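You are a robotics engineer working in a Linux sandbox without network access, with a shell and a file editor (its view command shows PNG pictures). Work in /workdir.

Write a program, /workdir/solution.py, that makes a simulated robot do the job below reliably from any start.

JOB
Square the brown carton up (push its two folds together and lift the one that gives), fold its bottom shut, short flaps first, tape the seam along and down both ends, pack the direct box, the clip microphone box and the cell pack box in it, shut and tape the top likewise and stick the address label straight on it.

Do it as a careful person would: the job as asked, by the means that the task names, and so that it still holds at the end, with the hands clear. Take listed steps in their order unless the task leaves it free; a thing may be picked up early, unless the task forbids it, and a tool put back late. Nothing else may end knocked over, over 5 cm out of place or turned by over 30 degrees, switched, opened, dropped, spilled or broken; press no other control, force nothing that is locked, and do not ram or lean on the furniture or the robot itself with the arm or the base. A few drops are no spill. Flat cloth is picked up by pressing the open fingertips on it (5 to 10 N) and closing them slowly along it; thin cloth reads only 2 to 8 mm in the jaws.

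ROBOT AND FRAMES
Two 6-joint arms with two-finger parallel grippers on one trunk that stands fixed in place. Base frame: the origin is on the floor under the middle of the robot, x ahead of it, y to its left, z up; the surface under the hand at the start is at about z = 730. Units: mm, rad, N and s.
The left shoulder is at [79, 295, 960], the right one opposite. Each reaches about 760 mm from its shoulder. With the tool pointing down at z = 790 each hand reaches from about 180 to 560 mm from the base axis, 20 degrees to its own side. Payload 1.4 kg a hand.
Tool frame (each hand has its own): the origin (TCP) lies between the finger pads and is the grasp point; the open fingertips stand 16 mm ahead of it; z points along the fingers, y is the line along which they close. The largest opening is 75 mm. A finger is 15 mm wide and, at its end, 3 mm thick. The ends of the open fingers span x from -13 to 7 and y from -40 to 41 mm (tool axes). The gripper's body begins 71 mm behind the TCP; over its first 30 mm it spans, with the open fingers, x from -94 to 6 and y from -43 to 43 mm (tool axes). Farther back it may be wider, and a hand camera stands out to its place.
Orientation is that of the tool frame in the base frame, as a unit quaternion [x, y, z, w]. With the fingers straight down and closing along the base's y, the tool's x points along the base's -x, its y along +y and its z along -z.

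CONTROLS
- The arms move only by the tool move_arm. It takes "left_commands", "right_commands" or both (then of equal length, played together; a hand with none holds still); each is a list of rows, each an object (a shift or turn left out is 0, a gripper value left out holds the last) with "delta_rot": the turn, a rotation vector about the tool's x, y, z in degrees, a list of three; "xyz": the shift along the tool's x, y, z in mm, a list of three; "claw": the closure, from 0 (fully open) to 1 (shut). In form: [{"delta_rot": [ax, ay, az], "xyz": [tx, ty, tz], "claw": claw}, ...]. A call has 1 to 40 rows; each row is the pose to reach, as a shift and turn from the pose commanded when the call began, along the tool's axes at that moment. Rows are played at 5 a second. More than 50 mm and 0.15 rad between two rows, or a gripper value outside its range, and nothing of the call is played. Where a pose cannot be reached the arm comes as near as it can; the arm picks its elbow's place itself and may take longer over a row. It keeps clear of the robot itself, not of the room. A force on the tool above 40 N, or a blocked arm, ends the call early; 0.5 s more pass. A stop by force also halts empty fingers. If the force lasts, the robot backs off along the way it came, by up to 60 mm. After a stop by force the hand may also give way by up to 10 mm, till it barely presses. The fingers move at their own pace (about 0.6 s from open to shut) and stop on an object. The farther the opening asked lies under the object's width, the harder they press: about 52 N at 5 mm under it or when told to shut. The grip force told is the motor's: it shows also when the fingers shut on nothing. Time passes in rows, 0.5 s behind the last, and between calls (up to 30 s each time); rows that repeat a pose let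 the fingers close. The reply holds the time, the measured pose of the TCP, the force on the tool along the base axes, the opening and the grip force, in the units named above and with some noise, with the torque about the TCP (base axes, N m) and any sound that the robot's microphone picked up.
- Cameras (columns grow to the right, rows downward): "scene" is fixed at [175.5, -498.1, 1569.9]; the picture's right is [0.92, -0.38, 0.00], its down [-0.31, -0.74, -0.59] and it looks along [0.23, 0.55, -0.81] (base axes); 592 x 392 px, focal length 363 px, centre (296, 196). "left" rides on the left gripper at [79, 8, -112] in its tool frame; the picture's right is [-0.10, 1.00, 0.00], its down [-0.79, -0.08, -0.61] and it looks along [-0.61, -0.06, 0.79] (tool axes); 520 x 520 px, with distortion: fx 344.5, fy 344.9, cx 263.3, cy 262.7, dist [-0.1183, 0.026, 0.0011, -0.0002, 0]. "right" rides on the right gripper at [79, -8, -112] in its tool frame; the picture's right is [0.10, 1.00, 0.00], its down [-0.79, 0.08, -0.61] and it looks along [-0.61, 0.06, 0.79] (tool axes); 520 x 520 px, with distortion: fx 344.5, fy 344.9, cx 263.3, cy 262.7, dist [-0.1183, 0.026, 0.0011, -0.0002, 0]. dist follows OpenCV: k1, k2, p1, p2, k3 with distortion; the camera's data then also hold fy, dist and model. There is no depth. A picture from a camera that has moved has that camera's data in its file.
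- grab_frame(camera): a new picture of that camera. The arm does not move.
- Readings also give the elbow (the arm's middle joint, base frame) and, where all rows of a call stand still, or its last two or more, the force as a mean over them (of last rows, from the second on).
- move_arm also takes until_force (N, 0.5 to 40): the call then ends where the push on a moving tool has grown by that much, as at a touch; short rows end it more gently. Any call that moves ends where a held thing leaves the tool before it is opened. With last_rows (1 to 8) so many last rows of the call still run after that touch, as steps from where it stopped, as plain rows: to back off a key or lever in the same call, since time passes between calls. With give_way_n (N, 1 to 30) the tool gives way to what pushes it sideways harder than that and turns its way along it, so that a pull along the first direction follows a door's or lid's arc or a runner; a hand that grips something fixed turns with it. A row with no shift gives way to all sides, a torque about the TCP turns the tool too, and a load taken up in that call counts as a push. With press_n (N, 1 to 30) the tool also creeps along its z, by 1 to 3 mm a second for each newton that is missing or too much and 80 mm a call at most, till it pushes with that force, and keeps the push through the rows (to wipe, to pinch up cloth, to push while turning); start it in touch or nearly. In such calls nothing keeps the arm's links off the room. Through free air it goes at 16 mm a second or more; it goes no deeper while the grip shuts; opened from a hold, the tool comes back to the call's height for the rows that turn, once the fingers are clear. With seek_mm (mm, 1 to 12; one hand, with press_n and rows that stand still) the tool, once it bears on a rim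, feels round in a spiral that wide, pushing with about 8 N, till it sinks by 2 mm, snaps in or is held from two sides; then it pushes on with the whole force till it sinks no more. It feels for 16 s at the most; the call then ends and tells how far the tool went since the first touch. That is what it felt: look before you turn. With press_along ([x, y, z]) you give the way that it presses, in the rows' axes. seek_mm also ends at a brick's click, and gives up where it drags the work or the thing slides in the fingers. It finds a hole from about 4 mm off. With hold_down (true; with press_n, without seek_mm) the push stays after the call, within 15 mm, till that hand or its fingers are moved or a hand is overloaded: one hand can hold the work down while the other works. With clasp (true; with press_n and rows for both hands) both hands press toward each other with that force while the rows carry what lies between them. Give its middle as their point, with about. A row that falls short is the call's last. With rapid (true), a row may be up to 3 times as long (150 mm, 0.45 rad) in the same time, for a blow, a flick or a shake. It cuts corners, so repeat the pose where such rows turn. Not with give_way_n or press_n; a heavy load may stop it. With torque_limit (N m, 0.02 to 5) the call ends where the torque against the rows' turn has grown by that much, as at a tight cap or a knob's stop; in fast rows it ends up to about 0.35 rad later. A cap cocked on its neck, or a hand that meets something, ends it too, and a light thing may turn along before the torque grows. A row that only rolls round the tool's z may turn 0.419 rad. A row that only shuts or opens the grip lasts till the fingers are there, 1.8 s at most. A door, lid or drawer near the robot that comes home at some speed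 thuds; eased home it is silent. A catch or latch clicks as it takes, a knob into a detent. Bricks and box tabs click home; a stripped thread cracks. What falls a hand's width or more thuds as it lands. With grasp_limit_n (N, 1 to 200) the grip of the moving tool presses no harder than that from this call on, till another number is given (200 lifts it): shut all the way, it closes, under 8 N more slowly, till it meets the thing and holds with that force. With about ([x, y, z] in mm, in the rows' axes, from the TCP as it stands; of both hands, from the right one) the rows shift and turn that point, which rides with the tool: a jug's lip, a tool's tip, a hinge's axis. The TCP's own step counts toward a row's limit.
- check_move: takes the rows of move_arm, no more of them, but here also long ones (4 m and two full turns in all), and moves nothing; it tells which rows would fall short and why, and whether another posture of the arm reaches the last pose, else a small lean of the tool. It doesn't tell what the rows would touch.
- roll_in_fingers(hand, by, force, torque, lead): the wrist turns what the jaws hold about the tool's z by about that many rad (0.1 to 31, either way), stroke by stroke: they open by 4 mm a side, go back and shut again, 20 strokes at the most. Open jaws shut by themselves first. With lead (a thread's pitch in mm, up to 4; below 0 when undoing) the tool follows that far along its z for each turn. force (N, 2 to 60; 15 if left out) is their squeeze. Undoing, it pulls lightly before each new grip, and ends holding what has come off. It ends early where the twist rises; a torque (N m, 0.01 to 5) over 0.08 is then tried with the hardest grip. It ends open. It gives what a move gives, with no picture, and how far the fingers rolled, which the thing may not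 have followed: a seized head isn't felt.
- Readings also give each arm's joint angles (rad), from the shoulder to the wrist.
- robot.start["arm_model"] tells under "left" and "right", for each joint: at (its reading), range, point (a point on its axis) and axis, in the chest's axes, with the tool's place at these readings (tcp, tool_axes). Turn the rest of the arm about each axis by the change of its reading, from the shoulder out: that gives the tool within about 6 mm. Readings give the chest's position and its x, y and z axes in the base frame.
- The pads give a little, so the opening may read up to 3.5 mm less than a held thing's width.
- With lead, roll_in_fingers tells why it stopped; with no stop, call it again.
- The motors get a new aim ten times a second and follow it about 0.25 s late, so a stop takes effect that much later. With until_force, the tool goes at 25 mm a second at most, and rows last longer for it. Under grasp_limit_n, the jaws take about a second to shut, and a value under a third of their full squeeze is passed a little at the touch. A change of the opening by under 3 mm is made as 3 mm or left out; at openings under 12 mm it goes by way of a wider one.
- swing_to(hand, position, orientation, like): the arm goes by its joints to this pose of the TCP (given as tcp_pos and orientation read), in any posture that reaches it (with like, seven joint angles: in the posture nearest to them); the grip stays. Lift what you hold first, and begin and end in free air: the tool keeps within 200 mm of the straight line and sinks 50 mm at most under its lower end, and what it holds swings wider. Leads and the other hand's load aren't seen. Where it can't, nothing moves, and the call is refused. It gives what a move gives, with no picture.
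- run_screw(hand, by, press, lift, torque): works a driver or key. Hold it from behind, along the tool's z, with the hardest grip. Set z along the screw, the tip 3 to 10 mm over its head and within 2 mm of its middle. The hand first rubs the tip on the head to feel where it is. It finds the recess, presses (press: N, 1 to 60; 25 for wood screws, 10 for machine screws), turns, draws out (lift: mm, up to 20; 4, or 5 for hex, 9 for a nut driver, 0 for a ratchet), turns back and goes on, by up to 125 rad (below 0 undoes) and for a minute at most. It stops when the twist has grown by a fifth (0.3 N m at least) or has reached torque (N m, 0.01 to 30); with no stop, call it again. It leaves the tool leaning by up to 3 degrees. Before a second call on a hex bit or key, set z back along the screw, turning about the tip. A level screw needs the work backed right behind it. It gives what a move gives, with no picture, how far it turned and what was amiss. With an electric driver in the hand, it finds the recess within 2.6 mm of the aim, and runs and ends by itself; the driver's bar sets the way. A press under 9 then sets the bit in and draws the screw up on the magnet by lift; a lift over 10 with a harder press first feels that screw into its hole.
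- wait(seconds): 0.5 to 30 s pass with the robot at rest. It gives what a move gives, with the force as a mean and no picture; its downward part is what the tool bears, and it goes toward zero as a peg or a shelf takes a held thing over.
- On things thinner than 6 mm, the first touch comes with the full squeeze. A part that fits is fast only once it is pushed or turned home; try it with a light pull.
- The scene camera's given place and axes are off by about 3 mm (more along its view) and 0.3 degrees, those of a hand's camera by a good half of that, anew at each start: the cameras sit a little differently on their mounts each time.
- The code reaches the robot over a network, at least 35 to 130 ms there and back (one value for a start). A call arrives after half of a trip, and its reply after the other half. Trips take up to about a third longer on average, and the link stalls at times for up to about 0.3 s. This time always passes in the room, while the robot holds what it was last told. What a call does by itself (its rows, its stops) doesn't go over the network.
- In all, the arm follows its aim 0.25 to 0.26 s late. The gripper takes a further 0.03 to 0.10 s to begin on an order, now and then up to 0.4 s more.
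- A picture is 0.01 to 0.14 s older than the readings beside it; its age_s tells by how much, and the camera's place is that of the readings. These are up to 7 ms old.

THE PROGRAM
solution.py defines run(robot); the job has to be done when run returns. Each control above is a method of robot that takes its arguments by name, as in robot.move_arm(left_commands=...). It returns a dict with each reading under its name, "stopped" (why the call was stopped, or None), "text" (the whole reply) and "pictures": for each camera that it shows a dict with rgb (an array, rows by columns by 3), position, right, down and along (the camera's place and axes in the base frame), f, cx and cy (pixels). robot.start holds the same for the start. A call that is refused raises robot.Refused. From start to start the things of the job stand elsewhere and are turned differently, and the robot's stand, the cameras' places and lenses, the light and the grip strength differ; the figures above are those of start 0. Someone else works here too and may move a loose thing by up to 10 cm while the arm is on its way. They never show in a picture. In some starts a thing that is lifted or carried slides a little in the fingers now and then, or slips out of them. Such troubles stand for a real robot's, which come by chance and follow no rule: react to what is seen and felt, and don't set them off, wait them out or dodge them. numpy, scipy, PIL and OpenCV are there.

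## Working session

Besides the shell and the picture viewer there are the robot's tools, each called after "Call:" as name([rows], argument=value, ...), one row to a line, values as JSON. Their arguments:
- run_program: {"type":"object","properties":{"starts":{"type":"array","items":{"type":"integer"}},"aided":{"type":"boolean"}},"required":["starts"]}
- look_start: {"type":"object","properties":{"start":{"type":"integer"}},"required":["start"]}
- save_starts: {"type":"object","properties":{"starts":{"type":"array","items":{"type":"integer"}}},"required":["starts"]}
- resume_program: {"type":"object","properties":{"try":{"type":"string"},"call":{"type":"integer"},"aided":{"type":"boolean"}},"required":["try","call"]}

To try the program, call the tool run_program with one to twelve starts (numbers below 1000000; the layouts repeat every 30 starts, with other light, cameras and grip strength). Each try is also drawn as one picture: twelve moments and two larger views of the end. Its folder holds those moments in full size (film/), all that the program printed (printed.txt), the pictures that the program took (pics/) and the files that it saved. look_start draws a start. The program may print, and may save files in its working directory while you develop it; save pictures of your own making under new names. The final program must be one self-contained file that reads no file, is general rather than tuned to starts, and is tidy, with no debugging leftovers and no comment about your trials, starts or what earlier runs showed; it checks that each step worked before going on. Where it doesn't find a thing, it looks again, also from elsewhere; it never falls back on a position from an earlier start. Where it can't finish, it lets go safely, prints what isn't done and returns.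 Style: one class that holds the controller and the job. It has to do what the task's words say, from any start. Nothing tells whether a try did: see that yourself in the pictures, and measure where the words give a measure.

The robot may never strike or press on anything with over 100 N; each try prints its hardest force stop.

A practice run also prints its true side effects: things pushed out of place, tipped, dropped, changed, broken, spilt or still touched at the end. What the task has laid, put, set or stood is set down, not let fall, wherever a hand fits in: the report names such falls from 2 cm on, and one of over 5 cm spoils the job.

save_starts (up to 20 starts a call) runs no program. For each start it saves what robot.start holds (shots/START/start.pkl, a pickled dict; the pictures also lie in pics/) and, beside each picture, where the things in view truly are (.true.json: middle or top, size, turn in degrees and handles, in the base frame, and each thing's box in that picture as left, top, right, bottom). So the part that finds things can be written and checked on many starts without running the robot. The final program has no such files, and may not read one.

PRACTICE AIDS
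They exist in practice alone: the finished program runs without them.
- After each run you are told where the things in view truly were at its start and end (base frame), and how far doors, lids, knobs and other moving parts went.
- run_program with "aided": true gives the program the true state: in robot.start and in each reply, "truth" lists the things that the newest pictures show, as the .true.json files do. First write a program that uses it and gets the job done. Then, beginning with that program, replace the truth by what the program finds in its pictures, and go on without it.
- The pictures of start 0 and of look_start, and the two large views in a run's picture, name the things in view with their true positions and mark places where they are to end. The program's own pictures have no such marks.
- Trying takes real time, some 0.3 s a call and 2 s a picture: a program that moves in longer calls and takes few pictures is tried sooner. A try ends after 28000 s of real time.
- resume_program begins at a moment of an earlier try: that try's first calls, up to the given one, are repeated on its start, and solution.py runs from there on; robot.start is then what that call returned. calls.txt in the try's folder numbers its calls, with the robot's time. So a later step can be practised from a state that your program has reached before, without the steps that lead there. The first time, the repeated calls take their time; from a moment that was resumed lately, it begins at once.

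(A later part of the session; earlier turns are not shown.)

```bash
cd /workdir; cat src/e_handling.py src/i_work.py
```

```text
    # ------------------------------------------------------------------------------- taking and setting down

    def holding(self, hand, width):
        return abs(self.reply[hand + '_width'] - width) < 9 and self.reply[hand + '_gripper_force'] > 4

    def bearing_load(self, hand, pose, *loads):
        """The aim for a pose with the weight of what the hand holds, and further loads."""
        thing = self.load(hand)
        if thing:
            p, R = compose(pose, thing.grip)
            loads += ((p + R @ thing.balance, thing.weight * UP),)
        return self.pushing(hand, pose, *loads) if loads else pose

    def check_grip(self, hand):
        """Looks whether the hand's load has slid between the pads, and if so measures how it lies now."""
        thing = self.load(hand)
        if not self.holding(hand, thing.girth):
            raise RuntimeError(f'the {thing.name} has left the hand')
        views, old = [self.picture(hand)], copy.copy(thing)
        self.fit([thing], views, (12, 6, 4), spread=(8, 2, 3, 1, 4, 3))
        if thing.match < 0.5:
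            p, R = self.pose(hand)
            swings = [turn(R[:, 1] * np.radians(angle)) for angle in (0, -20, 20, -45, 45)]
            starts = [(p + swing @ (old.p + along * old.R[:, 0] - p), swing @ old.R)
                      for swing in swings for along in (0, -30, 30, 60, 90)]
            self.fit_best(thing, views + [self.picture('scene')], starts, spread=(20, 2, 12, 1, 10, 3))
        slid = np.linalg.norm(thing.p - old.p) > 4 or angle_between(thing.R, old.R) > 6
        if not slid or thing.match < 0.5 or thing.doubt > 12:
            thing.p, thing.R, thing.grip = old.p, old.R, old.grip

    def take(self, hand, name, grip, girth, force):
        """Takes a thing from the table with a grip given in its frame, and lifts it."""
        thing, opening = self.things[name], opening_for(name, girth)

        def at(up):
            return shifted(compose((thing.p, thing.R), grip), up * UP)

        self.approach(name, lambda: {hand: at(60)}, {hand: opening})
        self.move({hand: at(22)}, hold=1)
        self.move({hand: shifted(at(0), self.settle(hand, at(22)))}, step=10, hold=1)
        self.grip(hand, 0, grasp_limit_n=force)
        lifts = at(12), at(LIFT)
        thing.holder, thing.girth, thing.origin = hand, girth, (thing.p, thing.R)
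        self.homes.setdefault(name, thing.origin)
        measured = compose(invert(self.pose(hand)), thing.origin)[0]
        thing.grip = vec(measured[0], invert(grip)[0][1], measured[2]), invert(grip)[1]
        if not self.holding(hand, girth):
            raise RuntimeError(f'the fingers have missed the {name}')
        self.move({hand: [self.bearing_load(hand, pose) for pose in lifts]}, step=12, hold=2)
        self.check_grip(hand)
        if thing.grip[0][2] > measured[2] + 9:
            self.release(hand, thing.origin)
            raise RuntimeError(f'the {name} has slid in the fingers')
        return thing

    def over(self, hand, place, up):
        """The tool's pose with its load so high over a place."""
        return shifted(compose(place, invert(self.load(hand).grip)), up * UP)

    def drawn_in(self, hand, place):
        """A place for the hand's load, as much nearer to the shoulder as it takes to reach it."""
        inward = unit(level(SHOULDER[hand] - place[0], 0))
        places = [shifted(place, short * inward) for short in range(0, 121, 10)]
        return next((near for near in places
                     if all(slack(self.inverse(hand, self.over(hand, near, up))) > -8 for up in (0, 60))), place)

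    def release(self, hand, place):
        """Lowers the hand's load onto the table, where it gets this pose, and leaves it."""
        place = self.drawn_in(hand, place)
        thing, above = self.load(hand), self.over(hand, place, 60)
        self.move({hand: self.bearing_load(hand, self.over(hand, place, 12))}, step=15, hold=1)
        self.move({hand: self.over(hand, place, -1)}, step=5, hold=2)
        self.grip(hand, opening_for(thing.name, thing.girth))
        thing.holder, thing.p, thing.R = None, *place
        self.move({hand: above}, hold=1)
        self.glance(thing.name)

    def set_down(self, hand, place):
        self.travel(hand, self.bearing_load(hand, self.over(hand, self.drawn_in(hand, place), LIFT)), hold=2)
        self.check_grip(hand)
        self.release(hand, place)

    def grip_ease(self, hand, thing, grips, opening):
        """For each grip, how easily a hand gets to a thing with it and away again."""
        poses = [shifted(compose((thing.p, thing.R), grip), up * UP) for grip in grips for up in (0, 60)]
        flat = ('carton',) if self.things['carton'].shape[SHEAR] < 20 else ()
        ease = self.ease(hand, poses, opening, (thing.name, 'table', *flat))
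        ground = [(p + hand_balls(hand, opening)[:12, :3] @ R.T)[:, 2].min() - TABLE - 20 for p, R in poses[::2]]
        return np.minimum(ease.reshape(-1, 2).min(1), ground)

    # -------------------------------------------------------------------------------------- clearing the way

    def packing_pose(self, name, c, Y, up):
        """The left tool's pose, and the box's, with a box so high over its place in the upright carton."""
        (x, y), offset, lean = PACKING[name]
        box = self.things[name]
        tilt = rx(np.interp(up, (95, 185), (0, -12))) @ ry(np.interp(up, (14, 70, 185), (lean, lean, -12)))
        place = c + Y @ vec(x, y, box.parts[0].half[2] - 45 + up), Y @ tilt @ rz(90)
        return compose(place, box_grip(box, 180, 0, offset, 11)[0]), place

    def packing_grips(self, box):
        return [box_grip(box, yaw, 0, PACKING[box.name][1], 11)[0] for yaw in (180, 0)]

    @contextmanager
    def supposing(self, **changes):
        """Within this, the named things are thought replaced, or gone."""
        present = self.things
        self.things = {name: thing for name, thing in {**present, **changes}.items() if thing}
        try:
            yield
        finally:
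            self.things = present

    def carton_for_packing(self):
        """The open carton where it is, or will be, while it is packed."""
        carton = self.things['carton']
        if self.turns == UPRIGHT and carton.shape[TOP:TOP + 2].min() < -15:
            return carton
        return self.posed_carton(UPRIGHT, *self.stations['pack'], np.r_[90, [90] * 4, -40, -40, 0, 0])

    def readiness(self, box, direct=True):
        """How easily the left hand could take a box for packing; unless direct, any grip counts for a little."""
        opening = 2 * box.parts[0].half[1] + 20
        with self.supposing(carton=self.carton_for_packing()):
            ease = self.grip_ease('left', box, self.packing_grips(box), opening).max()
            if ease < 9 and not direct:
                grips = [box_grip(box, yaw, pitch, 0, 18)[0] for yaw in (0, 180) for pitch in (0, 24, 45)]
                ease = max(ease, min(self.grip_ease('left', box, grips, opening).max(), 9))
        return ease

    def transfer_plan(self, hand, box, places):
        """The best (worth, grip, girth, place) to take a box to one of some (worth, box) places with a hand."""
        yaws = range(0, 360, 90 if box.parts[0].half[0] < 32 else 180)
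        grips = [box_grip(box, yaw, pitch, 0, 18) + (abs(pitch),)
                 for yaw in yaws for pitch in (0, 12, -12, 24, -24, 36, -36, 45, -45, 52, -52, 60, -60)]
        opening = min(WIDEST, max(girth for _, girth, _ in grips) + 20)
        start = self.grip_ease(hand, box, [grip for grip, _, _ in grips], opening)
        usable = [k for k in np.argsort(-start)[:8] if start[k] > -1]
        plans = []
        for worth, place in places[:40] if usable else []:
            for spin in yaws if len(yaws) == 2 else (0, 180):
                turned = copy.copy(place)
                turned.R = place.R @ rz(spin)
                end = self.grip_ease(hand, turned, [grips[k][0] for k in usable], opening)
                plans += [(min(start[k], there, 12) + worth - 0.05 * grips[k][2], *grips[k][:2], (turned.p, turned.R))
                          for k, there in zip(usable, end) if there > -1]
        return max(plans, key=lambda plan: plan[0], default=None)

    def transfer(self, hand, name, plan):
        """Carries out a plan to move a box, and tells whether there was one."""
        if plan:
            self.take(hand, name, *plan[1:3], 25)
            self.set_down(hand, plan[3])
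            if hand == 'right':
                self.rest(hand)
        return bool(plan)

    def parking_places(self, box, reserved, direct):
        """Places for a box that are out of the way and handy for packing, each with its worth, the best first."""
        places = self.free_places(box, reserved, range(230, 680, 30), range(140, 520, 30), range(0, 180, 30))
        places = sorted(places, key=lambda place: 0.02 * place[1].p[0] - min(place[0], 20))[:220]
        places = [(min(room, self.readiness(moved, direct), 20), moved) for room, moved in places]
        return sorted(places, key=lambda place: -place[0] - 0.02 * place[1].p[1])

    def room_to_pack(self, box, others, reserved):
        """Balls that fill the room for the next box and the hand on it, from which the other boxes have to keep."""
        if min(self.room_for(box, reserved), self.readiness(box)) < 6:
            with self.supposing(**dict.fromkeys(others)):
                places = self.parking_places(box, reserved, True)[:30]
            box = max(places, default=(0, box), key=lambda place: place[0] + 0.2 * min(self.readiness(place[1]), 10))[1]
        grips, opening = self.packing_grips(box), 2 * box.parts[0].half[1] + 20
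        with self.supposing(carton=self.carton_for_packing(), **dict.fromkeys(others)):
            p, R = compose((box.p, box.R), grips[self.grip_ease('left', box, grips, opening).argmax()])
        hand = hand_balls('left', opening)
        return np.vstack([np.c_[p + hand[:, :3] @ R.T, hand[:, 3]], self.load_balls(box, (box.p, box.R))])

    def box_handiness(self, box):
        grips = [box_grip(box, yaw, pitch, 0, 18)[0] for yaw in range(0, 360, 90 if box.parts[0].half[0] < 32 else 180)
                 for pitch in (0, 24, 45)]
        return max(self.grip_ease(hand, box, grips, WIDEST).max() for hand in HANDS)

    def park(self, name, reserved, urgent, towed):
        """Moves a box if it should be and can be moved, and tells so; unless it is urgent, it may wait less handily."""
        box = self.things[name]
        state, places = min(self.room_for(box, reserved), self.readiness(box, urgent)), []
        if state > 5:
            return False
        for direct, least in [(True, state + 4)] if urgent else [(True, 5), (False, state + 4)]:
            places = [place for place in self.parking_places(box, reserved, direct) if place[0] > least]
            if self.transfer('left', name, self.transfer_plan('left', box, places)):
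                return True
        if places and towed:
            return self.fetch_box(name)
        return bool(places) and self.transfer('right', name, self.relay_plan(box))

    def fetch_box(self, name):
        """Tows a box that no hand can grip to where one can, and tells whether it did."""
        box = self.things[name]
        shift = self.fetching(box, self.box_handiness) if self.box_handiness(box) < 0 else None
        if shift is not None:
            self.tow(name, shift)
        return shift is not None

    def park_boxes(self):
        """Moves the boxes that are in the way to the left, and the next one to be packed to where it is handy."""
        first, *others = [name for name in BOXES if name not in self.packed]
        reserved = self.reserved(self.stations if self.turns != UPRIGHT else ['pack'])
        wider = np.vstack([reserved, self.room_to_pack(self.things[first], others, reserved)])
        for _ in range(4 + 3 * len(others)):
            names = sorted([first] + others, key=lambda name: -self.things[name].p[1])
            if not any(self.park(name, reserved if name == first else wider, name == first, towed)
                       for towed in (False, True) for name in names):
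                return

    def relay_plan(self, box):
        """A plan for the right hand to bring a box to where the left one gets it well."""
        points = np.vstack([lattice(piece, 40) for piece in parts_of(self.things['carton'])])
        places = self.free_places(box, np.c_[points, np.full(len(points), 8)], range(280, 620, 40),
                                  range(-160, 240, 40), range(0, 180, 45))
        grips = [box_grip(box, yaw, pitch, 0, 18)[0] for yaw in (0, 180) for pitch in (0, 24)]
        places = [(min(room, self.grip_ease('left', moved, grips, WIDEST).max(), 12) - 0.01 * moved.p[1], moved)
                  for room, moved in places if room > 5 and np.linalg.norm(moved.p - box.p) > 50]
        return self.transfer_plan('right', box, sorted([p for p in places if p[0] > 4], key=lambda place: -place[0]))

    def carrying(self, place):
        """The ease of the best grip for carrying the gun to a place, and that grip."""
        gun, there = self.things['gun'], copy.copy(self.things['gun'])
        there.p, there.R = place
        ease = np.minimum(self.grip_ease('right', gun, GUN_CARRY, 66), self.grip_ease('right', there, GUN_CARRY, 66))
        best = np.argmax(np.minimum(ease, 14) - 0.5 * np.arange(len(ease)))
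        return ease[best], GUN_CARRY[best]

    def carry_gun(self, place):
        self.take('right', 'gun', self.carrying(place)[1], 22, 200)
        self.set_down('right', place)

    def gun_handiness(self, gun):
        return self.grip_ease('right', gun, GUN_CARRY, 66).max()

    def fetch_gun(self):
        """Tows the gun to where the right hand can grip it."""
        self.homes.setdefault('gun', (self.things['gun'].p, self.things['gun'].R))
        shift = self.fetching(self.things['gun'], self.gun_handiness)
        if shift is None:
            raise RuntimeError('the gun cannot be gripped')
        self.tow('gun', shift)

    def ready_gun(self):
        """Turns the gun to where the right hand can take it for work, clear of the carton's stations."""
        gun = self.things['gun']
        reserved = self.reserved(self.stations if self.things['carton'].shape[SHEAR] < 20 else ['tape'])

        def worth(room, placed):
            return min(room, self.grip_ease('right', placed, [GUN_WORK], 66)[0], 20)

        for _ in range(5):
            now = worth(self.room_for(gun, reserved), gun)
            if now > min(self.gun_worth - 6, 6):
                return
            places = self.free_places(gun, reserved, range(300, 600, 30), range(-680, -330, 30), range(20, 120, 10))
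            places = sorted([(worth(*place), place[1]) for place in places], key=lambda place: -place[0])[:60]
            self.gun_worth = places[0][0] if places else now
            places = [(min(value, self.carrying((placed.p, placed.R))[0] + 8), placed) for value, placed in places]
            value, best = max(places, default=(now, None),
                              key=lambda place: place[0] - 0.01 * np.linalg.norm(place[1].p - gun.p))
            if value > max(now, min(self.gun_worth - 6, 4)):
                self.carry_gun((best.p, best.R))
                self.rest('right')
                return
            if self.gun_worth > now + 6:
                self.fetch_gun()
        raise RuntimeError('there is no place for the gun')

    def return_gun(self):
        """Puts the gun back as it lay; where the grip does not reach that far, it is towed the last of the way."""
        p, R = self.homes['gun']
        places = [(p + short * unit(level(SHOULDER['right'] - p, 0)), R) for short in range(0, 161, 10)]
        for _ in range(7):
            gun = self.look('gun')
            off, straight = np.linalg.norm(gun.p - p), angle_between(gun.R, R) < 15
            if straight and off < 25:
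                return
            place = next((place for place in places if self.carrying(place)[0] > 0), None)
            if straight and off < (np.linalg.norm(place[0] - p) + 25 if place else 170):
                self.tow('gun', level(p - gun.p, 0))
            elif place:
                self.carry_gun(place)
            else:
                self.fetch_gun()
        raise RuntimeError('the gun is not back in its place')

    # ------------------------------------------------------------------------- sliding things under the fingertips

    def drag_way(self):
        """The poses through which the flat carton best gets past the other things to its squaring place."""
        (c, Y), (goal, heading) = self.frame(), self.stations['square']
        start, end = vec(*c[:2], 0), vec(*goal[:2], wrap(bearing(heading[:, 0]) - bearing(Y[:, 0])))
        rim = lattice(part((0, 0, 0), (121, 171, 0)), 30)
        rim = rim[(np.abs(rim[:, :2]) > (120, 170)).any(1)]
        obstacles, plans = self.obstacles(('table', 'carton')), []
        turning = [start[:2], (start + end)[:2] / 2]
        turning += [end[:2] + by for by in itertools.product(range(-120, 61, 30), range(-90, 91, 45))]
        for place, shares in itertools.product(turning, ((0, 1), (0.5, 0.5))):
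            stops = [start] + [vec(*place, share * end[2]) for share in shares] + [end]
            legs = [np.linalg.norm((b - a) * (1, 1, 3)) for a, b in zip(stops, stops[1:])]
            way = np.vstack([start] + [np.linspace(a, b, 1 + int(np.ceil(leg / 15)))[1:]
                                       for a, b, leg in zip(stops, stops[1:], legs)])
            middles, axes = np.c_[way[:, :2], np.full(len(way), TABLE + 10)], rz(way[:, 2]) @ Y
            rims = middles[:, None] + rim @ np.swapaxes(axes, 1, 2)
            room = np.minimum(gaps(np.concatenate([rims, 0 * rims[..., :1]], -1), obstacles),
                              self.on_table(middles[:, None]) - 60)
            plans.append((sum(legs) + (np.maximum(18 - room, 0) ** 2).sum() / 4, list(zip(middles, axes))))
        return min(plans, key=lambda plan: plan[0])[1]

    def drag_holds(self, way):
        """How easily the hands lead the flat carton along a way, and each one's spot on it, heading and roll."""
        Y, plans = way[len(way) // 2][1], []
        for slant, shift in itertools.product((0, -20, 20, -40, 40), ((0, 0, 0), (-40, 0, 0), (0, 40, 0), (40, 0, 0))):
            holds, eases, postures = {}, [], {}
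            for hand in HANDS:
                spot = np.clip((shift + rz(slant) @ vec(0, 90 * SIDE[hand], 0)) @ Y, (-100, -150, 0), (100, 150, 0))
                points = np.array([c + A @ spot for c, A in (way[0], way[len(way) // 2], way[-1])])
                points = np.vstack([points, points[::2] + 40 * UP])
                leans = list(itertools.product(-SIDE[hand] * vec(80, 60, 40, 20), (0, -40, 40)))
                poses = [on_top(point, *lean) for lean in leans for point in points]
                ease = self.ease(hand, poses, 0, ('table', 'carton'))
                ease = np.minimum(ease.reshape(len(leans), -1).min(1), 20) - 0.1 * np.arange(len(leans))
                holds[hand] = spot, *leans[ease.argmax()]
                postures[hand] = np.array([self.inverse(hand, on_top(point, *holds[hand][1:])) for point in points])
                eases += [ease.max(), self.on_table(points) - 10]
            if min(eases) > -10:
                eases.append(ball_gaps(*[self.balls(hand, postures[hand], 0) for hand in HANDS]).min() - 20)
            plans.append((min(eases) - 0.05 * (abs(slant) + np.abs(shift).sum()), holds))
        return max(plans, key=lambda plan: plan[0])

    def drag(self, name, way, holds, force):
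        """Presses fingertips on a thing and leads it along a way; a hold is a spot on it and the lean of the tool."""
        thing, last = self.things[name], len(way) - 1

        def aim(hand, k, push, up):
            point, before = (way[i][0] + way[i][1] @ holds[hand][0] for i in (k, max(k - 1, 0)))
            pull = 0.4 * (push + thing.weight) * (point - before) / max(np.linalg.norm(point - before), 2) * (push > 0)
            return self.pushing(hand, on_top(point + up * UP, *holds[hand][1:]), (point, pull - push * UP))

        def play(*stages, **options):
            self.move({hand: [aim(hand, *stage) for stage in stages] for hand in holds}, **options)

        self.gather({hand: aim(hand, 0, 0, 40) for hand in holds}, dict.fromkeys(holds, 0))
        before = points_of(thing)
        self.glance(name)
        if np.abs(points_of(thing) - before).mean() < 6:
            play((0, 0, 6), step=12)
            play((0, force, -1), step=4, hold=2)
            play(*[(k, force, -1) for k in range(len(way))], step=8, hold=2)
            thing.p, thing.R = compose(way[last], compose(invert(way[0]), (thing.p, thing.R)))
            play((last, 0, 8), (last, 0, 40), step=12, hold=1)

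    def towing(self, thing, shift):
        """How easily a hand slides a thing by a shift, the way of its top and that hand's hold."""
        behind_hub = thing.R @ GUN[0].centre - 26 * unit(shift)
        top = level(thing.p + behind_hub * (thing.name == 'gun'), points_of(thing)[:, 2].max())
        points, plans = [top, top + shift, top + 40 * UP, top + shift + 40 * UP], []
        for hand in HANDS:
            headings = bearing(top - SHOULDER[hand]) + vec(0, -20, 20)
            tilts = (38, 0), (46, 0), (54, 50), (54, -50), (62, 75), (62, -75)
            leans = [(heading, roll, lean) for lean, roll in tilts for heading in headings]
            ease = self.ease(hand, [on_top(point, *lean) for lean in leans for point in points], 0, [thing.name])
            ease = np.minimum(ease.reshape(len(leans), -1).min(1), 15) - 0.1 * np.arange(len(leans))
            plans.append((ease.max(), {hand: (np.zeros(3), *leans[ease.argmax()])}))
        ease, holds = max(plans, key=lambda plan: plan[0])
        return ease, [(top + share * shift, np.eye(3)) for share in np.linspace(0, 1, 6)], holds

    def tow(self, name, shift):
        thing, before = self.things[name], self.things[name].p
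        self.drag(name, *self.towing(thing, shift)[1:], 3 + 1.5 * thing.weight)
        if np.linalg.norm(self.seek(name).p - before) < 0.2 * np.linalg.norm(shift):
            raise RuntimeError(f'the {name} does not follow the fingertips')

    def fetching(self, thing, handiness):
        """The shift that makes a thing the most handy and by which it can be towed, if one does it any good."""
        points = np.vstack([lattice(piece, 30) for piece in parts_of(thing, hidden=True)])
        others, now, plans = self.obstacles(('table', thing.name)), handiness(thing), []

        def room(shift):
            return min(gaps(np.c_[points + shift, np.zeros(len(points))], others), self.on_table(points + shift) + 20)

        for length, angle in itertools.product((40, 80, 120), range(0, 360, 20)):
            moved, shift = copy.copy(thing), rz(angle) @ vec(length, 0, 0)
            moved.p = thing.p + shift
            if min(room(share * shift) for share in (0.3, 0.6, 1)) > min(room(0) - 1, 10):
                plans.append((min(handiness(moved), 14) - 0.02 * length, shift))
        plans = sorted([plan for plan in plans if plan[0] > now + 5], key=lambda plan: -plan[0])
        return next((shift for _, shift in plans if self.towing(thing, shift)[0] > -3), None)

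    def move_flat_carton(self):
        """Drags the flat carton till it lies well for squaring; short strokes go farther by the give of the arms."""
        wanted = min(self.comfort('square', *self.stations['square']) - 4, 10)
        for stroke in range(10):
            self.look('carton')
            way = self.drag_way()
            if len(way) < 2 or self.comfort('square', *self.frame()) > wanted - 0.7 * stroke:
                return
            length = np.linalg.norm(way[-1][0] - way[0][0]) + 1.6 * angle_between(way[-1][1], way[0][1])
            if length < 35:
                way.append(blend(way[0], way[-1], 1 + 8 / max(length, 8)))
            way = [pose for pose in way if angle_between(pose[1], way[0][1]) < 62]
            for count in (len(way), len(way) * 2 // 3, len(way) // 3):
                ease, holds = self.drag_holds(way[:max(count, 2)])
                if ease > 6:
                    break
            self.drag('carton', way[:max(count, 2)], holds, 3)
        raise RuntimeError('the flat carton does not come to its place')

    # ---------------------------------------------------------------------------------------------- the job

    def prepare(self):
        if not self.stations:
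            self.choose_stations()
        self.ready_gun()
        self.park_boxes()

    def shut_bottom(self):
        self.turn_to(INVERTED)
        self.bring('tape')
        self.shut()

    def finish(self):
        self.let_go()
        self.return_gun()
        self.rest(*HANDS)

    def let_go(self):
        """Takes the hands away from the work and sets down what they hold, but for the sticky label."""
        for hand in HANDS:
            self.anchor(hand)
            thing = self.load(hand)
            if thing and not self.holding(hand, thing.girth):
                self.grip(hand, opening_for(thing.name, thing.girth))
                thing.holder, thing.R = None, rz(bearing(thing.R[:, 0]))
                thing.p = level(thing.p, TABLE + thing.height)
                self.mislaid.add(thing.name)
            elif not thing and self.reply[hand + '_gripper_force'] > 4:
                self.grip(hand, self.reply[hand + '_width'] + 16)
            self.back_off(hand)
        for hand in HANDS:
            if self.load(hand) and self.load(hand).origin:
                self.set_down(hand, self.load(hand).origin)
            self.rest(hand)

    def recover(self):
        """Lets go after a mishap and finds out how things stand."""
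        self.let_go()
        if 'carton' in self.things and self.stations:
            self.find_carton()
            for name in sorted(self.mislaid):
                self.find_fallen(name)
                self.mislaid.remove(name)
            self.review()

    def steps(self):
        return [('find the things', self.survey),
                ('make room', self.prepare),
                ('square the carton', self.square),
                ('shut and tape the bottom', self.shut_bottom),
                ('turn the carton upright', lambda: self.turn_to(UPRIGHT)),
                ('pack the boxes', self.pack),
                ('shut and tape the top', self.shut),
                ('stick the label on', self.label)]

    def attempt(self, name, step):
        """Tries a step a few times; tells whether it got done."""
        for tried in range(10):
            try:
                if tried:
                    self.recover()
                step()
                return True
            except (RuntimeError, self.robot.Refused) as trouble:
                print(f'Trying to {name}: {trouble}.')
        return False

    def work(self):
        steps = self.steps()
        while steps and self.attempt(*steps[0]):
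            steps.pop(0)
        if steps:
            self.attempt('let go', self.let_go)
        if 'gun' in self.homes and not self.attempt('put the tape gun back', self.finish):
            steps.append(('put the tape gun back', self.finish))
        if steps:
            print('Not done: ' + '; '.join(name for name, _ in steps) + '.')
        else:
            print('The carton is packed, shut, taped and labelled.')
```

```bash
cd /workdir; cat src/c_vision.py
```

```text
    # --------------------------------------------------------------------------------------------- seeing

    def picture(self, camera):
        return self.view_of(camera, self.robot.grab_frame(camera=camera)['pictures'][camera])

    def view_of(self, camera, shot):
        """A picture without distortion, balanced on the grey of the table, and all that tells where it was taken."""
        rgb, f, c = shot['rgb'], vec(shot['f'], shot.get('fy', shot['f'])), vec(shot['cx'], shot['cy'])
        if 'dist' in shot:
            rgb = cv2.undistort(rgb, np.array([[f[0], 0, c[0]], [0, f[1], c[1]], [0, 0, 1]]), vec(*shot['dist']))
        given = vec(*shot['position']), np.array([shot['right'], shot['down'], shot['along']]).T
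        view = SimpleNamespace(camera=camera, f=f, c=c, given=given, tints={}, hidden=np.zeros(rgb.shape[:2], np.uint8),
                               joints={hand: self.joints(hand) for hand in HANDS},
                               widths={hand: self.reply[hand + '_width'] for hand in HANDS})
        self.place_camera(view)
        self.mask_robot(view)
        rgb = cv2.GaussianBlur(rgb.astype(np.float32), (0, 0), 0.6)
        rows, columns = np.nonzero(view.hidden[::4, ::4] == 0)
        rays = np.c_[(4 * np.c_[columns, rows] - c) / f, np.ones(len(rows))] @ view.R.T
        ground = view.p + rays * (view.p[2] - TABLE) / np.maximum(-rays[:, 2:], 1e-3)
        pixels = rgb[4 * rows, 4 * columns] + 1
        weight = np.where((np.abs(ground[:, :2] - (450, -100)) < (220, 520)).all(1), 1, 0.05) * (pixels.min(1) > 55)
        grey = np.ones(3)
        for limit in (0.25, 0.15, 0.08):
            neutral = weight * ((pixels / grey).min(1) > (1 - limit) * (pixels / grey).max(1)) + 1e-9
            grey = np.average(pixels, 0, neutral)
        view.hsv = cv2.cvtColor((rgb / grey).astype(np.float32), cv2.COLOR_RGB2HSV)
        return view

    def place_camera(self, view):
        error, pose = self.error[view.camera][-6:], view.given
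        if view.camera in HANDS:
            q = view.joints[view.camera]
            pose = compose(self.forward(view.camera, q)[1:], compose(invert(chain(view.camera, q)[2:]), pose))
        view.p, view.R = compose(pose, (error[3:], turn(error[:3])))

    def mask_robot(self, view):
        view.hidden[:] = 0
        for hand in HANDS:
            q, half = view.joints[hand], view.widths[hand] / 2
            balls = self.balls(hand, q, 2 * half, load=None)
            _, p, R = self.forward(hand, q)
            for side in (-1, 1):
                finger = [(x, side * y, z) for xs, ys, z in (((7, -10), (half - 1, half + 5), 17),
                                                             ((7, -94), (half - 1, half + 40), -62))
                          for x in xs for y in ys]
                paint(view.hidden, view, p + np.array(finger) @ R.T)
            if hand == view.camera:
                view.hidden[int(view.c[1] + 0.3 * view.f[1]):] = 1
                balls = balls[:9]
            depth = (balls[:, :3] - view.p) @ view.R[:, 2]
            for ball, distance in zip(balls[depth > 30], depth[depth > 30]):
                centre = project(view, ball[:3])
                if np.abs(centre - view.c).max() < 900:
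                    radius = (ball[3] + 8) * view.f[0] / distance * np.linalg.norm(ball[:3] - view.p) / distance
                    cv2.circle(view.hidden, tuple(int(v) for v in centre), int(radius), 1, -1)
        view.hidden[:] = cv2.dilate(view.hidden, np.ones((7, 7), np.uint8))

    def evidence(self, view, thing, colour):
        """A colour of a thing in a picture; NaN where the robot or a nearer thing is in the way."""
        hidden = np.zeros_like(view.hidden)
        distance = np.linalg.norm(thing.p - view.p)
        for other in self.things.values():
            for piece in parts_of(other, hidden=True) if other.name != thing.name else []:
                points = corners(piece)
                nearer = np.linalg.norm(piece.centre - view.p) < distance and points[:, 2].max() > thing.p[2]
                if nearer or thing.name == 'table':
                    paint(hidden, view, points)
        hidden = cv2.dilate(hidden, np.ones((3, 3), np.uint8)) | view.hidden
        return np.where(hidden, np.nan, tint(view, colour)).astype(np.float32)

    def search(self, thing, views, low, high, yaws, step):
        """Puts a thing on the table where the pictures best show it, within a range of x, y and added yaw."""
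        pieces, is_gun = parts_of(thing), thing.name == 'gun'
        pivot = pieces[0].centre if is_gun else thing.p
        spacing = np.sqrt(sum(np.prod(np.sort(2 * piece.half)[1:]) for piece in pieces) / 70)
        inside = np.vstack([lattice(piece, spacing, 4) for piece in pieces]) - pivot
        hull = cv2.convexHull(inside[:, :2].astype(np.float32))[:, 0]
        rim = np.vstack([np.linspace(a, b, 2 + int(np.linalg.norm(a - b) / spacing))[1:]
                         + unit(b - a)[::-1] * (1, -1) * (10 + step) for a, b in zip(hull, np.roll(hull, -1, 0))])
        rim = np.c_[rim, np.full(len(rim), TABLE - pivot[2])]
        shares = cache(lambda colour: [self.evidence(view, thing, colour) for view in views])

        def share(probes, yaw, shown, hidden, colour=thing.colour):
            """For each place, the colour's share among the probes and some more that show it and that do not."""
            points, count = places[:, None] + probes @ rz(yaw).T, shown + hidden
            for view, image in zip(views, shares(colour)):
                values = sample(image, project(view, points))
                shown, count = shown + np.nansum(values, 1), count + np.isfinite(values).sum(1)
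            return shown / count

        places = np.array([(x, y, pivot[2]) for x in np.arange(low[0], high[0] + 1, step)
                           for y in np.arange(low[1], high[1] + 1, step)])
        taken = self.obstacles(('table', 'leaflet', thing.name))
        free = gaps(np.c_[places, np.full(len(places), 12)][:, None], taken) > 0
        places = places[free] if free.any() and thing.name in BOXES else places
        rough = share(GUN_HUB, 0, 0, 3, 'blue') if is_gun else share(inside[::len(inside) // 12 + 1], 0, 0, 3)
        places = places[np.argsort(-rough)[:500]]
        scores = np.array([share(inside, yaw, 0, 0.15 * len(inside)) - 0.6 * share(rim, yaw, 1, 2) for yaw in yaws])
        if is_gun:
            handle = lattice(pieces[1], 15, 10) - pivot
            scores += np.array([share(handle, yaw, 0, 5, 'blue') - 0.4 for yaw in yaws])
        yaw, place = np.unravel_index(scores.argmax(), scores.shape)
        thing.p, thing.R = compose((places[place], rz(yaws[yaw])), (thing.p - pivot, thing.R))
        return scores.max()

    def stand(self, thing):
        """Lowers or lifts a thing onto the table."""
        thing.p = thing.p + (TABLE - points_of(thing)[:, 2].min()) * UP

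    def fit(self, things, views, reaches, bend=None, calibrate=False, spread=(40, 40, 0, 0, 0, 15)):
        """Moves things till their outlines lie on the edges in the pictures, which are sought within each reach.

        spread tells how far a thing may shift and turn: along the base's axes, or those of the tool that holds it.
        bend tells the same of the carton's angles. With calibrate the errors of arms and cameras are fitted too.
        Each thing is told the share of its visible outline that matches, and the doubt that is left of its pose.
        """
        before = [copy.copy(thing) for thing in things]
        bend = np.zeros(9) if bend is None else np.asarray(bend, float)
        spreads = [np.r_[spread, bend if thing.shape is not None else []] for thing in things]
        spreads += [ARM_SPREAD, ARM_SPREAD, SCENE_SPREAD] if calibrate else []
        cuts, sigma = np.cumsum([len(s) for s in spreads])[:-1], np.concatenate(spreads)
        x, free = np.zeros(len(sigma)), np.flatnonzero(sigma)
        if calibrate:
            x[cuts[-3]:] = np.concatenate([self.error[camera] for camera in HANDS + ('scene',)]) / sigma[cuts[-3]:]

        def adopt(values):
            values = np.split(values * sigma, cuts)
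            for thing, old, change in zip(things, before, values):
                axes = self.pose(thing.holder)[1] if thing.holder else np.eye(3)
                thing.p, thing.R = old.p + axes @ change[:3], turn(axes @ np.radians(change[3:6])) @ old.R
                if thing.shape is not None:
                    thing.shape = old.shape + change[6:]
                    self.stand(thing)
            if calibrate:
                self.error = dict(zip(HANDS + ('scene',), values[-3:]))
                for view in views:
                    self.place_camera(view)

        def misses(values):
            adopt(values)
            points = [points_of(thing) for thing in things]
            return np.concatenate([np.zeros(0)] + [
                ((project(view, points[k][a] * (1 - share) + points[k][b] * share) - target) * normal).sum(1)
                for k, view, a, b, share, target, normal in matches])

        for reach in reaches:
            matches, visible = [], np.zeros(len(things))
            for (k, thing), view in itertools.product(enumerate(things), views):
                a, b, share, pixel, normal = outline(view, thing, 4 if view.camera == 'scene' else 8)
                if len(a):
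                    colour = self.evidence(view, thing, thing.colour)
                    both_sides = sample(colour, pixel - 2 * normal) + sample(colour, pixel + 2 * normal)
                    visible[k] += np.isfinite(both_sides).sum()
                    zoom = np.clip(view.f[0] / np.linalg.norm(thing.p - view.p), 1, 2.5)
                    offset = edge_offsets(colour, contrast(view, thing.colour), pixel, normal,
                                          int(reach * zoom) if view.camera in HANDS else max(3, reach // 3))
                    target, good = pixel + offset[:, None] * normal, np.isfinite(offset)
                    matches.append((k, view, a[good], b[good], share[good], target[good], normal[good] / zoom))
            miss = misses(x)
            slope = np.array([misses(x + 0.01 * np.eye(len(x))[i]) - miss for i in free]).T / 0.01
            change = np.zeros(len(free))
            for scale in np.geomspace(reach / 1.5, max(0.8, reach / 8), 8):
                weighted = slope.T / (1 + ((miss + slope @ change) / scale) ** 2) ** 2 / max(2, reach / 3) ** 2
                information = weighted @ slope + np.eye(len(free))
                change = -np.linalg.solve(information, weighted @ miss + x[free])
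            x[free] += change
            miss = misses(x)
        owner = np.concatenate([np.zeros(0)] + [np.full(len(match[2]), match[0]) for match in matches])
        doubt = np.zeros(len(x))
        doubt[free] = np.sqrt(np.diag(np.linalg.inv(information))) * sigma[free]
        for k, (thing, own) in enumerate(zip(things, np.split(doubt, cuts))):
            thing.match = (np.abs(miss[owner == k]) < (3 if thing.holder else 2)).sum() / (visible[k] + 3)
            thing.doubt = np.linalg.norm(own[:6])
            if thing.holder:
                thing.grip = compose(invert(self.pose(thing.holder)), (thing.p, thing.R))

    def fit_best(self, thing, views, starts, **options):
        """Fits a thing from each of some poses, and keeps the fit that matches best."""
        fits = []
        for p, R in starts:
            fits.append(copy.copy(thing))
            fits[-1].p, fits[-1].R = p, R
            self.fit(fits[-1:], views, (18, 9, 4), **options)
        vars(thing).update(vars(max(fits, key=lambda fitted: fitted.match)))

    def slot_side(self, views):
        """Above 0 if the flat carton's upper flaps part on the side where they should."""
        carton, darkness = self.things['carton'], np.zeros(2)
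        for view, (k, x) in itertools.product(views, enumerate((30, -30))):
            strip = np.array([[(x + dx, 6, z) for dx in range(-12, 13, 2)] for z in (-110, -90, -70, 70, 90, 110)])
            value = self.shown(view, view.hsv[..., 2], carton.p + strip @ carton.R.T)
            darkness[k] += np.nansum(np.maximum(0.85 - value.min(1) / np.median(value, 1), 0))
        return darkness[0] - darkness[1]

    def recognise(self, views):
        """Finds all things in the survey's pictures, and with them the errors of the arms and cameras."""
        scene = [view for view in views if view.camera == 'scene']
        carton = new_thing('carton', 'brown', [], 0, np.r_[2.0, np.zeros(8)])
        carton.R = ON_ITS_FRONT
        self.stand(carton)
        wanted = [(carton, 180, 10, 15), (new_thing('gun', 'gun', GUN, 29, extra=GUN_NOSE), 360, 5, 10)]
        wanted += [(new_thing(name, colour, [part((0, 0, 0), size / 2)], size[2] / 2), 180, 15, 8)
                   for name, (colour, size) in BOXES.items()]

        def find(thing, period, turn_step, step, pictures, least):
            if self.search(thing, pictures, (200, -750), (900, 480), np.arange(0, period, turn_step), step) > least:
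                self.things[thing.name] = thing

        self.things, self.unseen = {}, []
        for entry in wanted:
            find(*entry, scene, 0.45)
        if 'carton' not in self.things:
            find(*wanted[0], views, 0)
        self.fit(list(self.things.values()), scene, (24, 12, 6))
        self.fit(list(self.things.values()), views, (48, 36, 24, 12), calibrate=True, spread=(5, 5, 0, 0, 0, 3))
        for view in views:
            self.mask_robot(view)
        for entry in wanted:
            thing = entry[0]
            if thing.name not in self.things or thing.match < 0.55 or thing.name == 'gun':
                find(*entry, views, 0.2)
            if thing.name in BOXES:
                self.fit_best(thing, views, [(thing.p, rz(yaw) @ thing.R) for yaw in (0, 90)])
        if self.slot_side(views) < 0:
            carton.R = rz(180) @ carton.R
        self.fit(list(self.things.values()), views, (12, 6, 4, 3), calibrate=True)
        self.find_fittings(views)

    def find_feeder(self, views, low, high):
        """Finds the feeder where it was or within a range of x and y, and the side on which the label leaves it."""
        feeder = self.things.setdefault('feeder', new_thing('feeder', 'dark', FEEDER, 37.5, extra=FEEDER_LIP))
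        former = feeder.p, feeder.R
        self.search(feeder, views, low, high, np.arange(0, 90, 10), 12)
        self.fit_best(feeder, views, [former] + [(feeder.p, rz(yaw) @ feeder.R) for yaw in range(0, 180, 10)])
        sides = [rz(yaw) @ feeder.R for yaw in range(0, 360, 90)]
        feeder.R = max(sides, key=lambda R: self.label_brightness(views, R))
        self.fit([feeder], views, (9, 6, 4))

    def find_fittings(self, views):
        """Finds the feeder, the leaflet and the table's near left corner."""
        self.find_feeder(views, (250, -600), (950, 500))
        leaflet = new_thing('leaflet', 'print', LEAFLET, 133, extra=LEAFLET_STAND)
        self.search(leaflet, views, (600, -600), (1050, 200), np.arange(-32, 33, 8), 25)
        self.search(leaflet, views, leaflet.p - 30, leaflet.p + 30, np.arange(-6, 7, 2), 6)
        self.things['leaflet'] = leaflet
        self.table = new_thing('table', 'pale', [part((250, -450, 0), (250, 450, 0.1))], 0)
        self.search(self.table, views, (100, 200), (450, 750), np.arange(-24, 25, 4), 20)
        self.fit([self.table], views, (36, 18, 9, 4))
        self.unseen = [part(self.table.p + self.table.R @ vec(780, 0, 0), (100, 1500, 900), self.table.R)]

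    def shown(self, view, image, points):
        """The values that an image made from a picture has at some points; NaN where the robot is in the way."""
        return sample(np.where(view.hidden, np.nan, image).astype(np.float32), project(view, points))

    def label_brightness(self, views, R):
        """How bright the place is where the label lies on a feeder that has these axes; 0 if it is hidden."""
        points = self.things['feeder'].p + lattice(part(LABEL_ON_FEEDER + (0, 5, 0), (20, 21, 0)), 6) @ R.T
        values = np.concatenate([self.shown(view, view.hsv[..., 2], points) for view in views])
        return np.nanmedian(values) if np.isfinite(values).sum() > 15 else 0

    def mount(self, hand):
        """Pose of a hand's camera in its tool frame."""
        shot = self.robot.start['pictures'][hand]
        axes = np.array([shot['right'], shot['down'], shot['along']]).T
        return compose(invert(chain(hand, self.joints(hand))[2:]), (vec(*shot['position']), axes))

    def viewpoints(self, hand, target, near, far, count=600):
        """Free postures from which a hand's camera sees a point beside its fingers."""
        place, axes = self.mounts[hand]
        heading, pitch, lean, roll, distance = self.random.uniform(
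            (-35, -10, -35, -90, near), (35, 85, 35, 90, far), (count, 5)).T
        R = rz(bearing(target - SHOULDER[hand]) + heading) @ ry(-pitch) @ rx(lean) @ rz(roll) @ DOWN
        ray = R @ axes @ unit(vec(0, -0.36, 1))
        q = self.inverse(hand, (target - ray * distance[:, None] - R @ place, R))
        q = q[(slack(q) > 8) & (ray[:, 2] < -0.45)]
        return q[(self.clearance(hand, q) > 28) & (self.apart(hand, q) > 70)] if len(q) else q

    def survey_views(self):
        """Pictures of the whole table from postures that differ as much as possible."""
        targets = {'left': [(400, 350), (600, 200), (400, 150), (620, 0), (450, 0), (350, -100), (500, -150),
                            (400, -200), (450, -80)],
                   'right': [(420, -520), (520, -450), (680, -300), (400, -350), (330, -220), (520, -220),
                             (420, -150), (660, -80), (450, -30)]}
        self.rest(*HANDS)
        views = [self.picture('scene')]
        for hand in HANDS:
            used = [self.aim[hand]]
            for x, y in targets[hand]:
                q = self.viewpoints(hand, vec(x, y, TABLE), 280, 450)
                if len(q):
                    novelty = np.linalg.norm((q[:, None] - used) * vec(0.3, 1, 1, 1, 1.5, 0.6), axis=-1).min(1)
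                    used.append(q[novelty.argmax()])
                    self.travel(hand, used[-1], hold=3)
                    views.append(self.picture(hand))
            views.append(self.picture('scene'))
            self.rest(hand)
        return views

    def survey(self):
        """Looks the table over, once more if a thing is missing."""
        views = []
        for _ in range(2):
            views += self.survey_views()
            self.recognise(views)
            missing = [name for name in ('carton', 'gun', 'feeder', *BOXES)
                       if name not in self.things or self.things[name].match < 0.35]
            if not missing:
                return
        raise RuntimeError('not found: ' + ', '.join(missing))

    def cameras_on(self, thing):
        """The cameras that have a thing before them."""
        cameras = ['scene']
        for hand in HANDS:
            place, axes = compose(self.pose(hand), self.mounts[hand])
            local = (points_of(thing) - place) @ axes
            if ((np.abs(local[:, :2]).max(1) < 0.75 * local[:, 2]) & (local[:, 1] < 0.25 * local[:, 2])).mean() > 0.2:
                cameras.append(hand)
        return cameras

    def place(self, thing, views, bend=None, around=130, doubt=3.5):
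        """Fits a thing where it was or, failing that, around there; leaves it as it was if it isn't seen well."""
        old = copy.copy(thing)
        if bend is None and thing.shape is not None and thing.shape[SHEAR] > 20:
            bend = [2.5] + [1.5] * 8
        self.fit([thing], views, (18, 9, 4), bend)
        if thing.match < 0.6:
            near = copy.copy(thing)
            vars(thing).update(vars(old))
            span = 180 if thing.name == 'gun' else 90 if around > 200 or thing.name in BOXES else 40
            self.search(thing, views, old.p - around, old.p + around, np.arange(-span, span + 1, 8), 9)
            yaws = (0, 90) if thing.name in BOXES else (0,)
            self.fit_best(thing, views, [(thing.p, rz(yaw) @ thing.R) for yaw in yaws], bend=bend)
            if thing.match < near.match + 0.1:
                vars(thing).update(vars(near))
        if thing.match > 0.42 and thing.doubt < doubt:
            return True
        vars(thing).update(vars(old))
        return False

    def glance(self, name, bend=None):
        """Looks for a thing without moving; tells whether it was seen."""
        thing = self.things[name]
        return self.place(thing, [self.picture(camera) for camera in self.cameras_on(thing)], bend)

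    def close_view(self, hand, target):
        """A picture of a point by a hand's camera, from the nearest posture that has it in view; or none."""
        q = self.viewpoints(hand, target, 230, 420)
        if not len(q) or self.load(hand):
            return []
        self.travel(hand, q[np.linalg.norm(q - self.aim[hand], axis=1).argmin()], hold=3)
        return [self.picture(hand)]

    def views_around(self, target):
        """Pictures of a point by both hands, and by the scene camera with the arms out of the way."""
        views = []
        for hand in HANDS:
            views += self.close_view(hand, target)
            self.rest(hand)
        return views + [self.picture('scene')]

    def seek(self, name, bend=None):
        """Finds a thing in pictures from several places, near where it was and then farther around."""
        thing = self.things[name]
        for around in (130, 400):
            if self.place(thing, self.views_around(thing.p), bend, around):
                return thing
        raise RuntimeError(f'the {name} is not to be seen')

    def look(self, name, bend=None):
        """Finds where a thing is now, if possible without moving."""
        return self.things[name] if self.glance(name, bend) else self.seek(name, bend)

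    def review(self):
        """Checks in a picture of the scene whether things have been moved."""
        views = [self.picture('scene')]
        for name, thing in self.things.items():
            if name not in ('leaflet', *self.packed) and not thing.holder:
                old = copy.copy(thing)
                seen = self.place(thing, views, doubt=10) and thing.match > 0.55
                if not seen or np.linalg.norm(points_of(thing) - points_of(old), axis=1).mean() < 12:
                    vars(thing).update(vars(old))
                elif name == 'feeder':
                    self.choose_stations()

    def best_guess(self, guesses, views, bend=None, least=0.5):
        """Seeks each guess at how a thing lies and gives the index of the best; the first one counts more."""
        worth = [guess.match if self.place(guess, views, bend, 260) else 0 for guess in guesses]
        worth[0] *= 1.15
        if max(worth) < least:
            raise RuntimeError(f'the {guesses[0].name} is not to be seen')
        return np.argmax(worth)

    def find_carton(self):
        """Finds the carton after a mishap, in which it may have tipped over or sprung open or shut."""
        carton, (c, Y) = self.things['carton'], self.frame()
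        if self.glance('carton') and carton.match > 0.75:
            return
        ways = [(self.turns, carton.shape)]
        if self.turns == LYING:
            ways += [(LYING, np.r_[shear, np.zeros(8)]) for shear in (2, 25, 55, 90)]
        if carton.shape[SHEAR] > 75 and not self.packed:
            ways += [(turns, carton.shape) for turns in (self.turns - 1, self.turns + 1) if LYING <= turns <= UPRIGHT]
        guesses = [self.posed_carton(turns, c, Y, shape) for turns, shape in ways]
        best = self.best_guess(guesses, self.views_around(c), [8] + [6] * 8)
        self.turns, self.things['carton'] = ways[best][0], guesses[best]

    def find_fallen(self, name):
        """Finds a thing that has left the hand; a box may lie on another side now, aslant, or in the carton."""
        thing = self.things[name]
        guesses = [copy.copy(thing)]
        if name in BOXES:
            half = thing.parts[0].half[[0, 2, 1]]
            guesses.append(new_thing(name, thing.colour, [part((0, 0, 0), half)], half[2]))
            guesses[1].p, guesses[1].R = level(thing.p, guesses[1].p[2]), thing.R
            if self.turns == UPRIGHT and self.in_carton(name):
                self.packed.append(name)
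                self.jumbled = True
                thing.p = self.things['carton'].p - 30 * UP
                return
        views = self.views_around(thing.p)
        thing = self.things[name] = guesses[self.best_guess(guesses, views, least=0.4)]
        aslant = copy.copy(thing)
        self.fit([aslant], views, (12, 9, 6, 4), spread=(10, 10, 6, 8, 8, 8))
        if aslant.match > thing.match + 0.08:
            self.things[name] = aslant

    def approach(self, name, poses, width, bend=None):
        """Takes the hands to poses by a thing, and again if it then shows that the thing is gone or has been moved."""
        for tried in range(4):
            before = points_of(self.things[name])
            self.gather(poses(), width)
            if not self.glance(name, bend) and not tried and not any(map(self.load, HANDS)):
                self.seek(name, bend)
            elif np.abs(points_of(self.things[name]) - before).mean() < 6:
                return
        raise RuntimeError(f'the {name} does not stay in its place')
```

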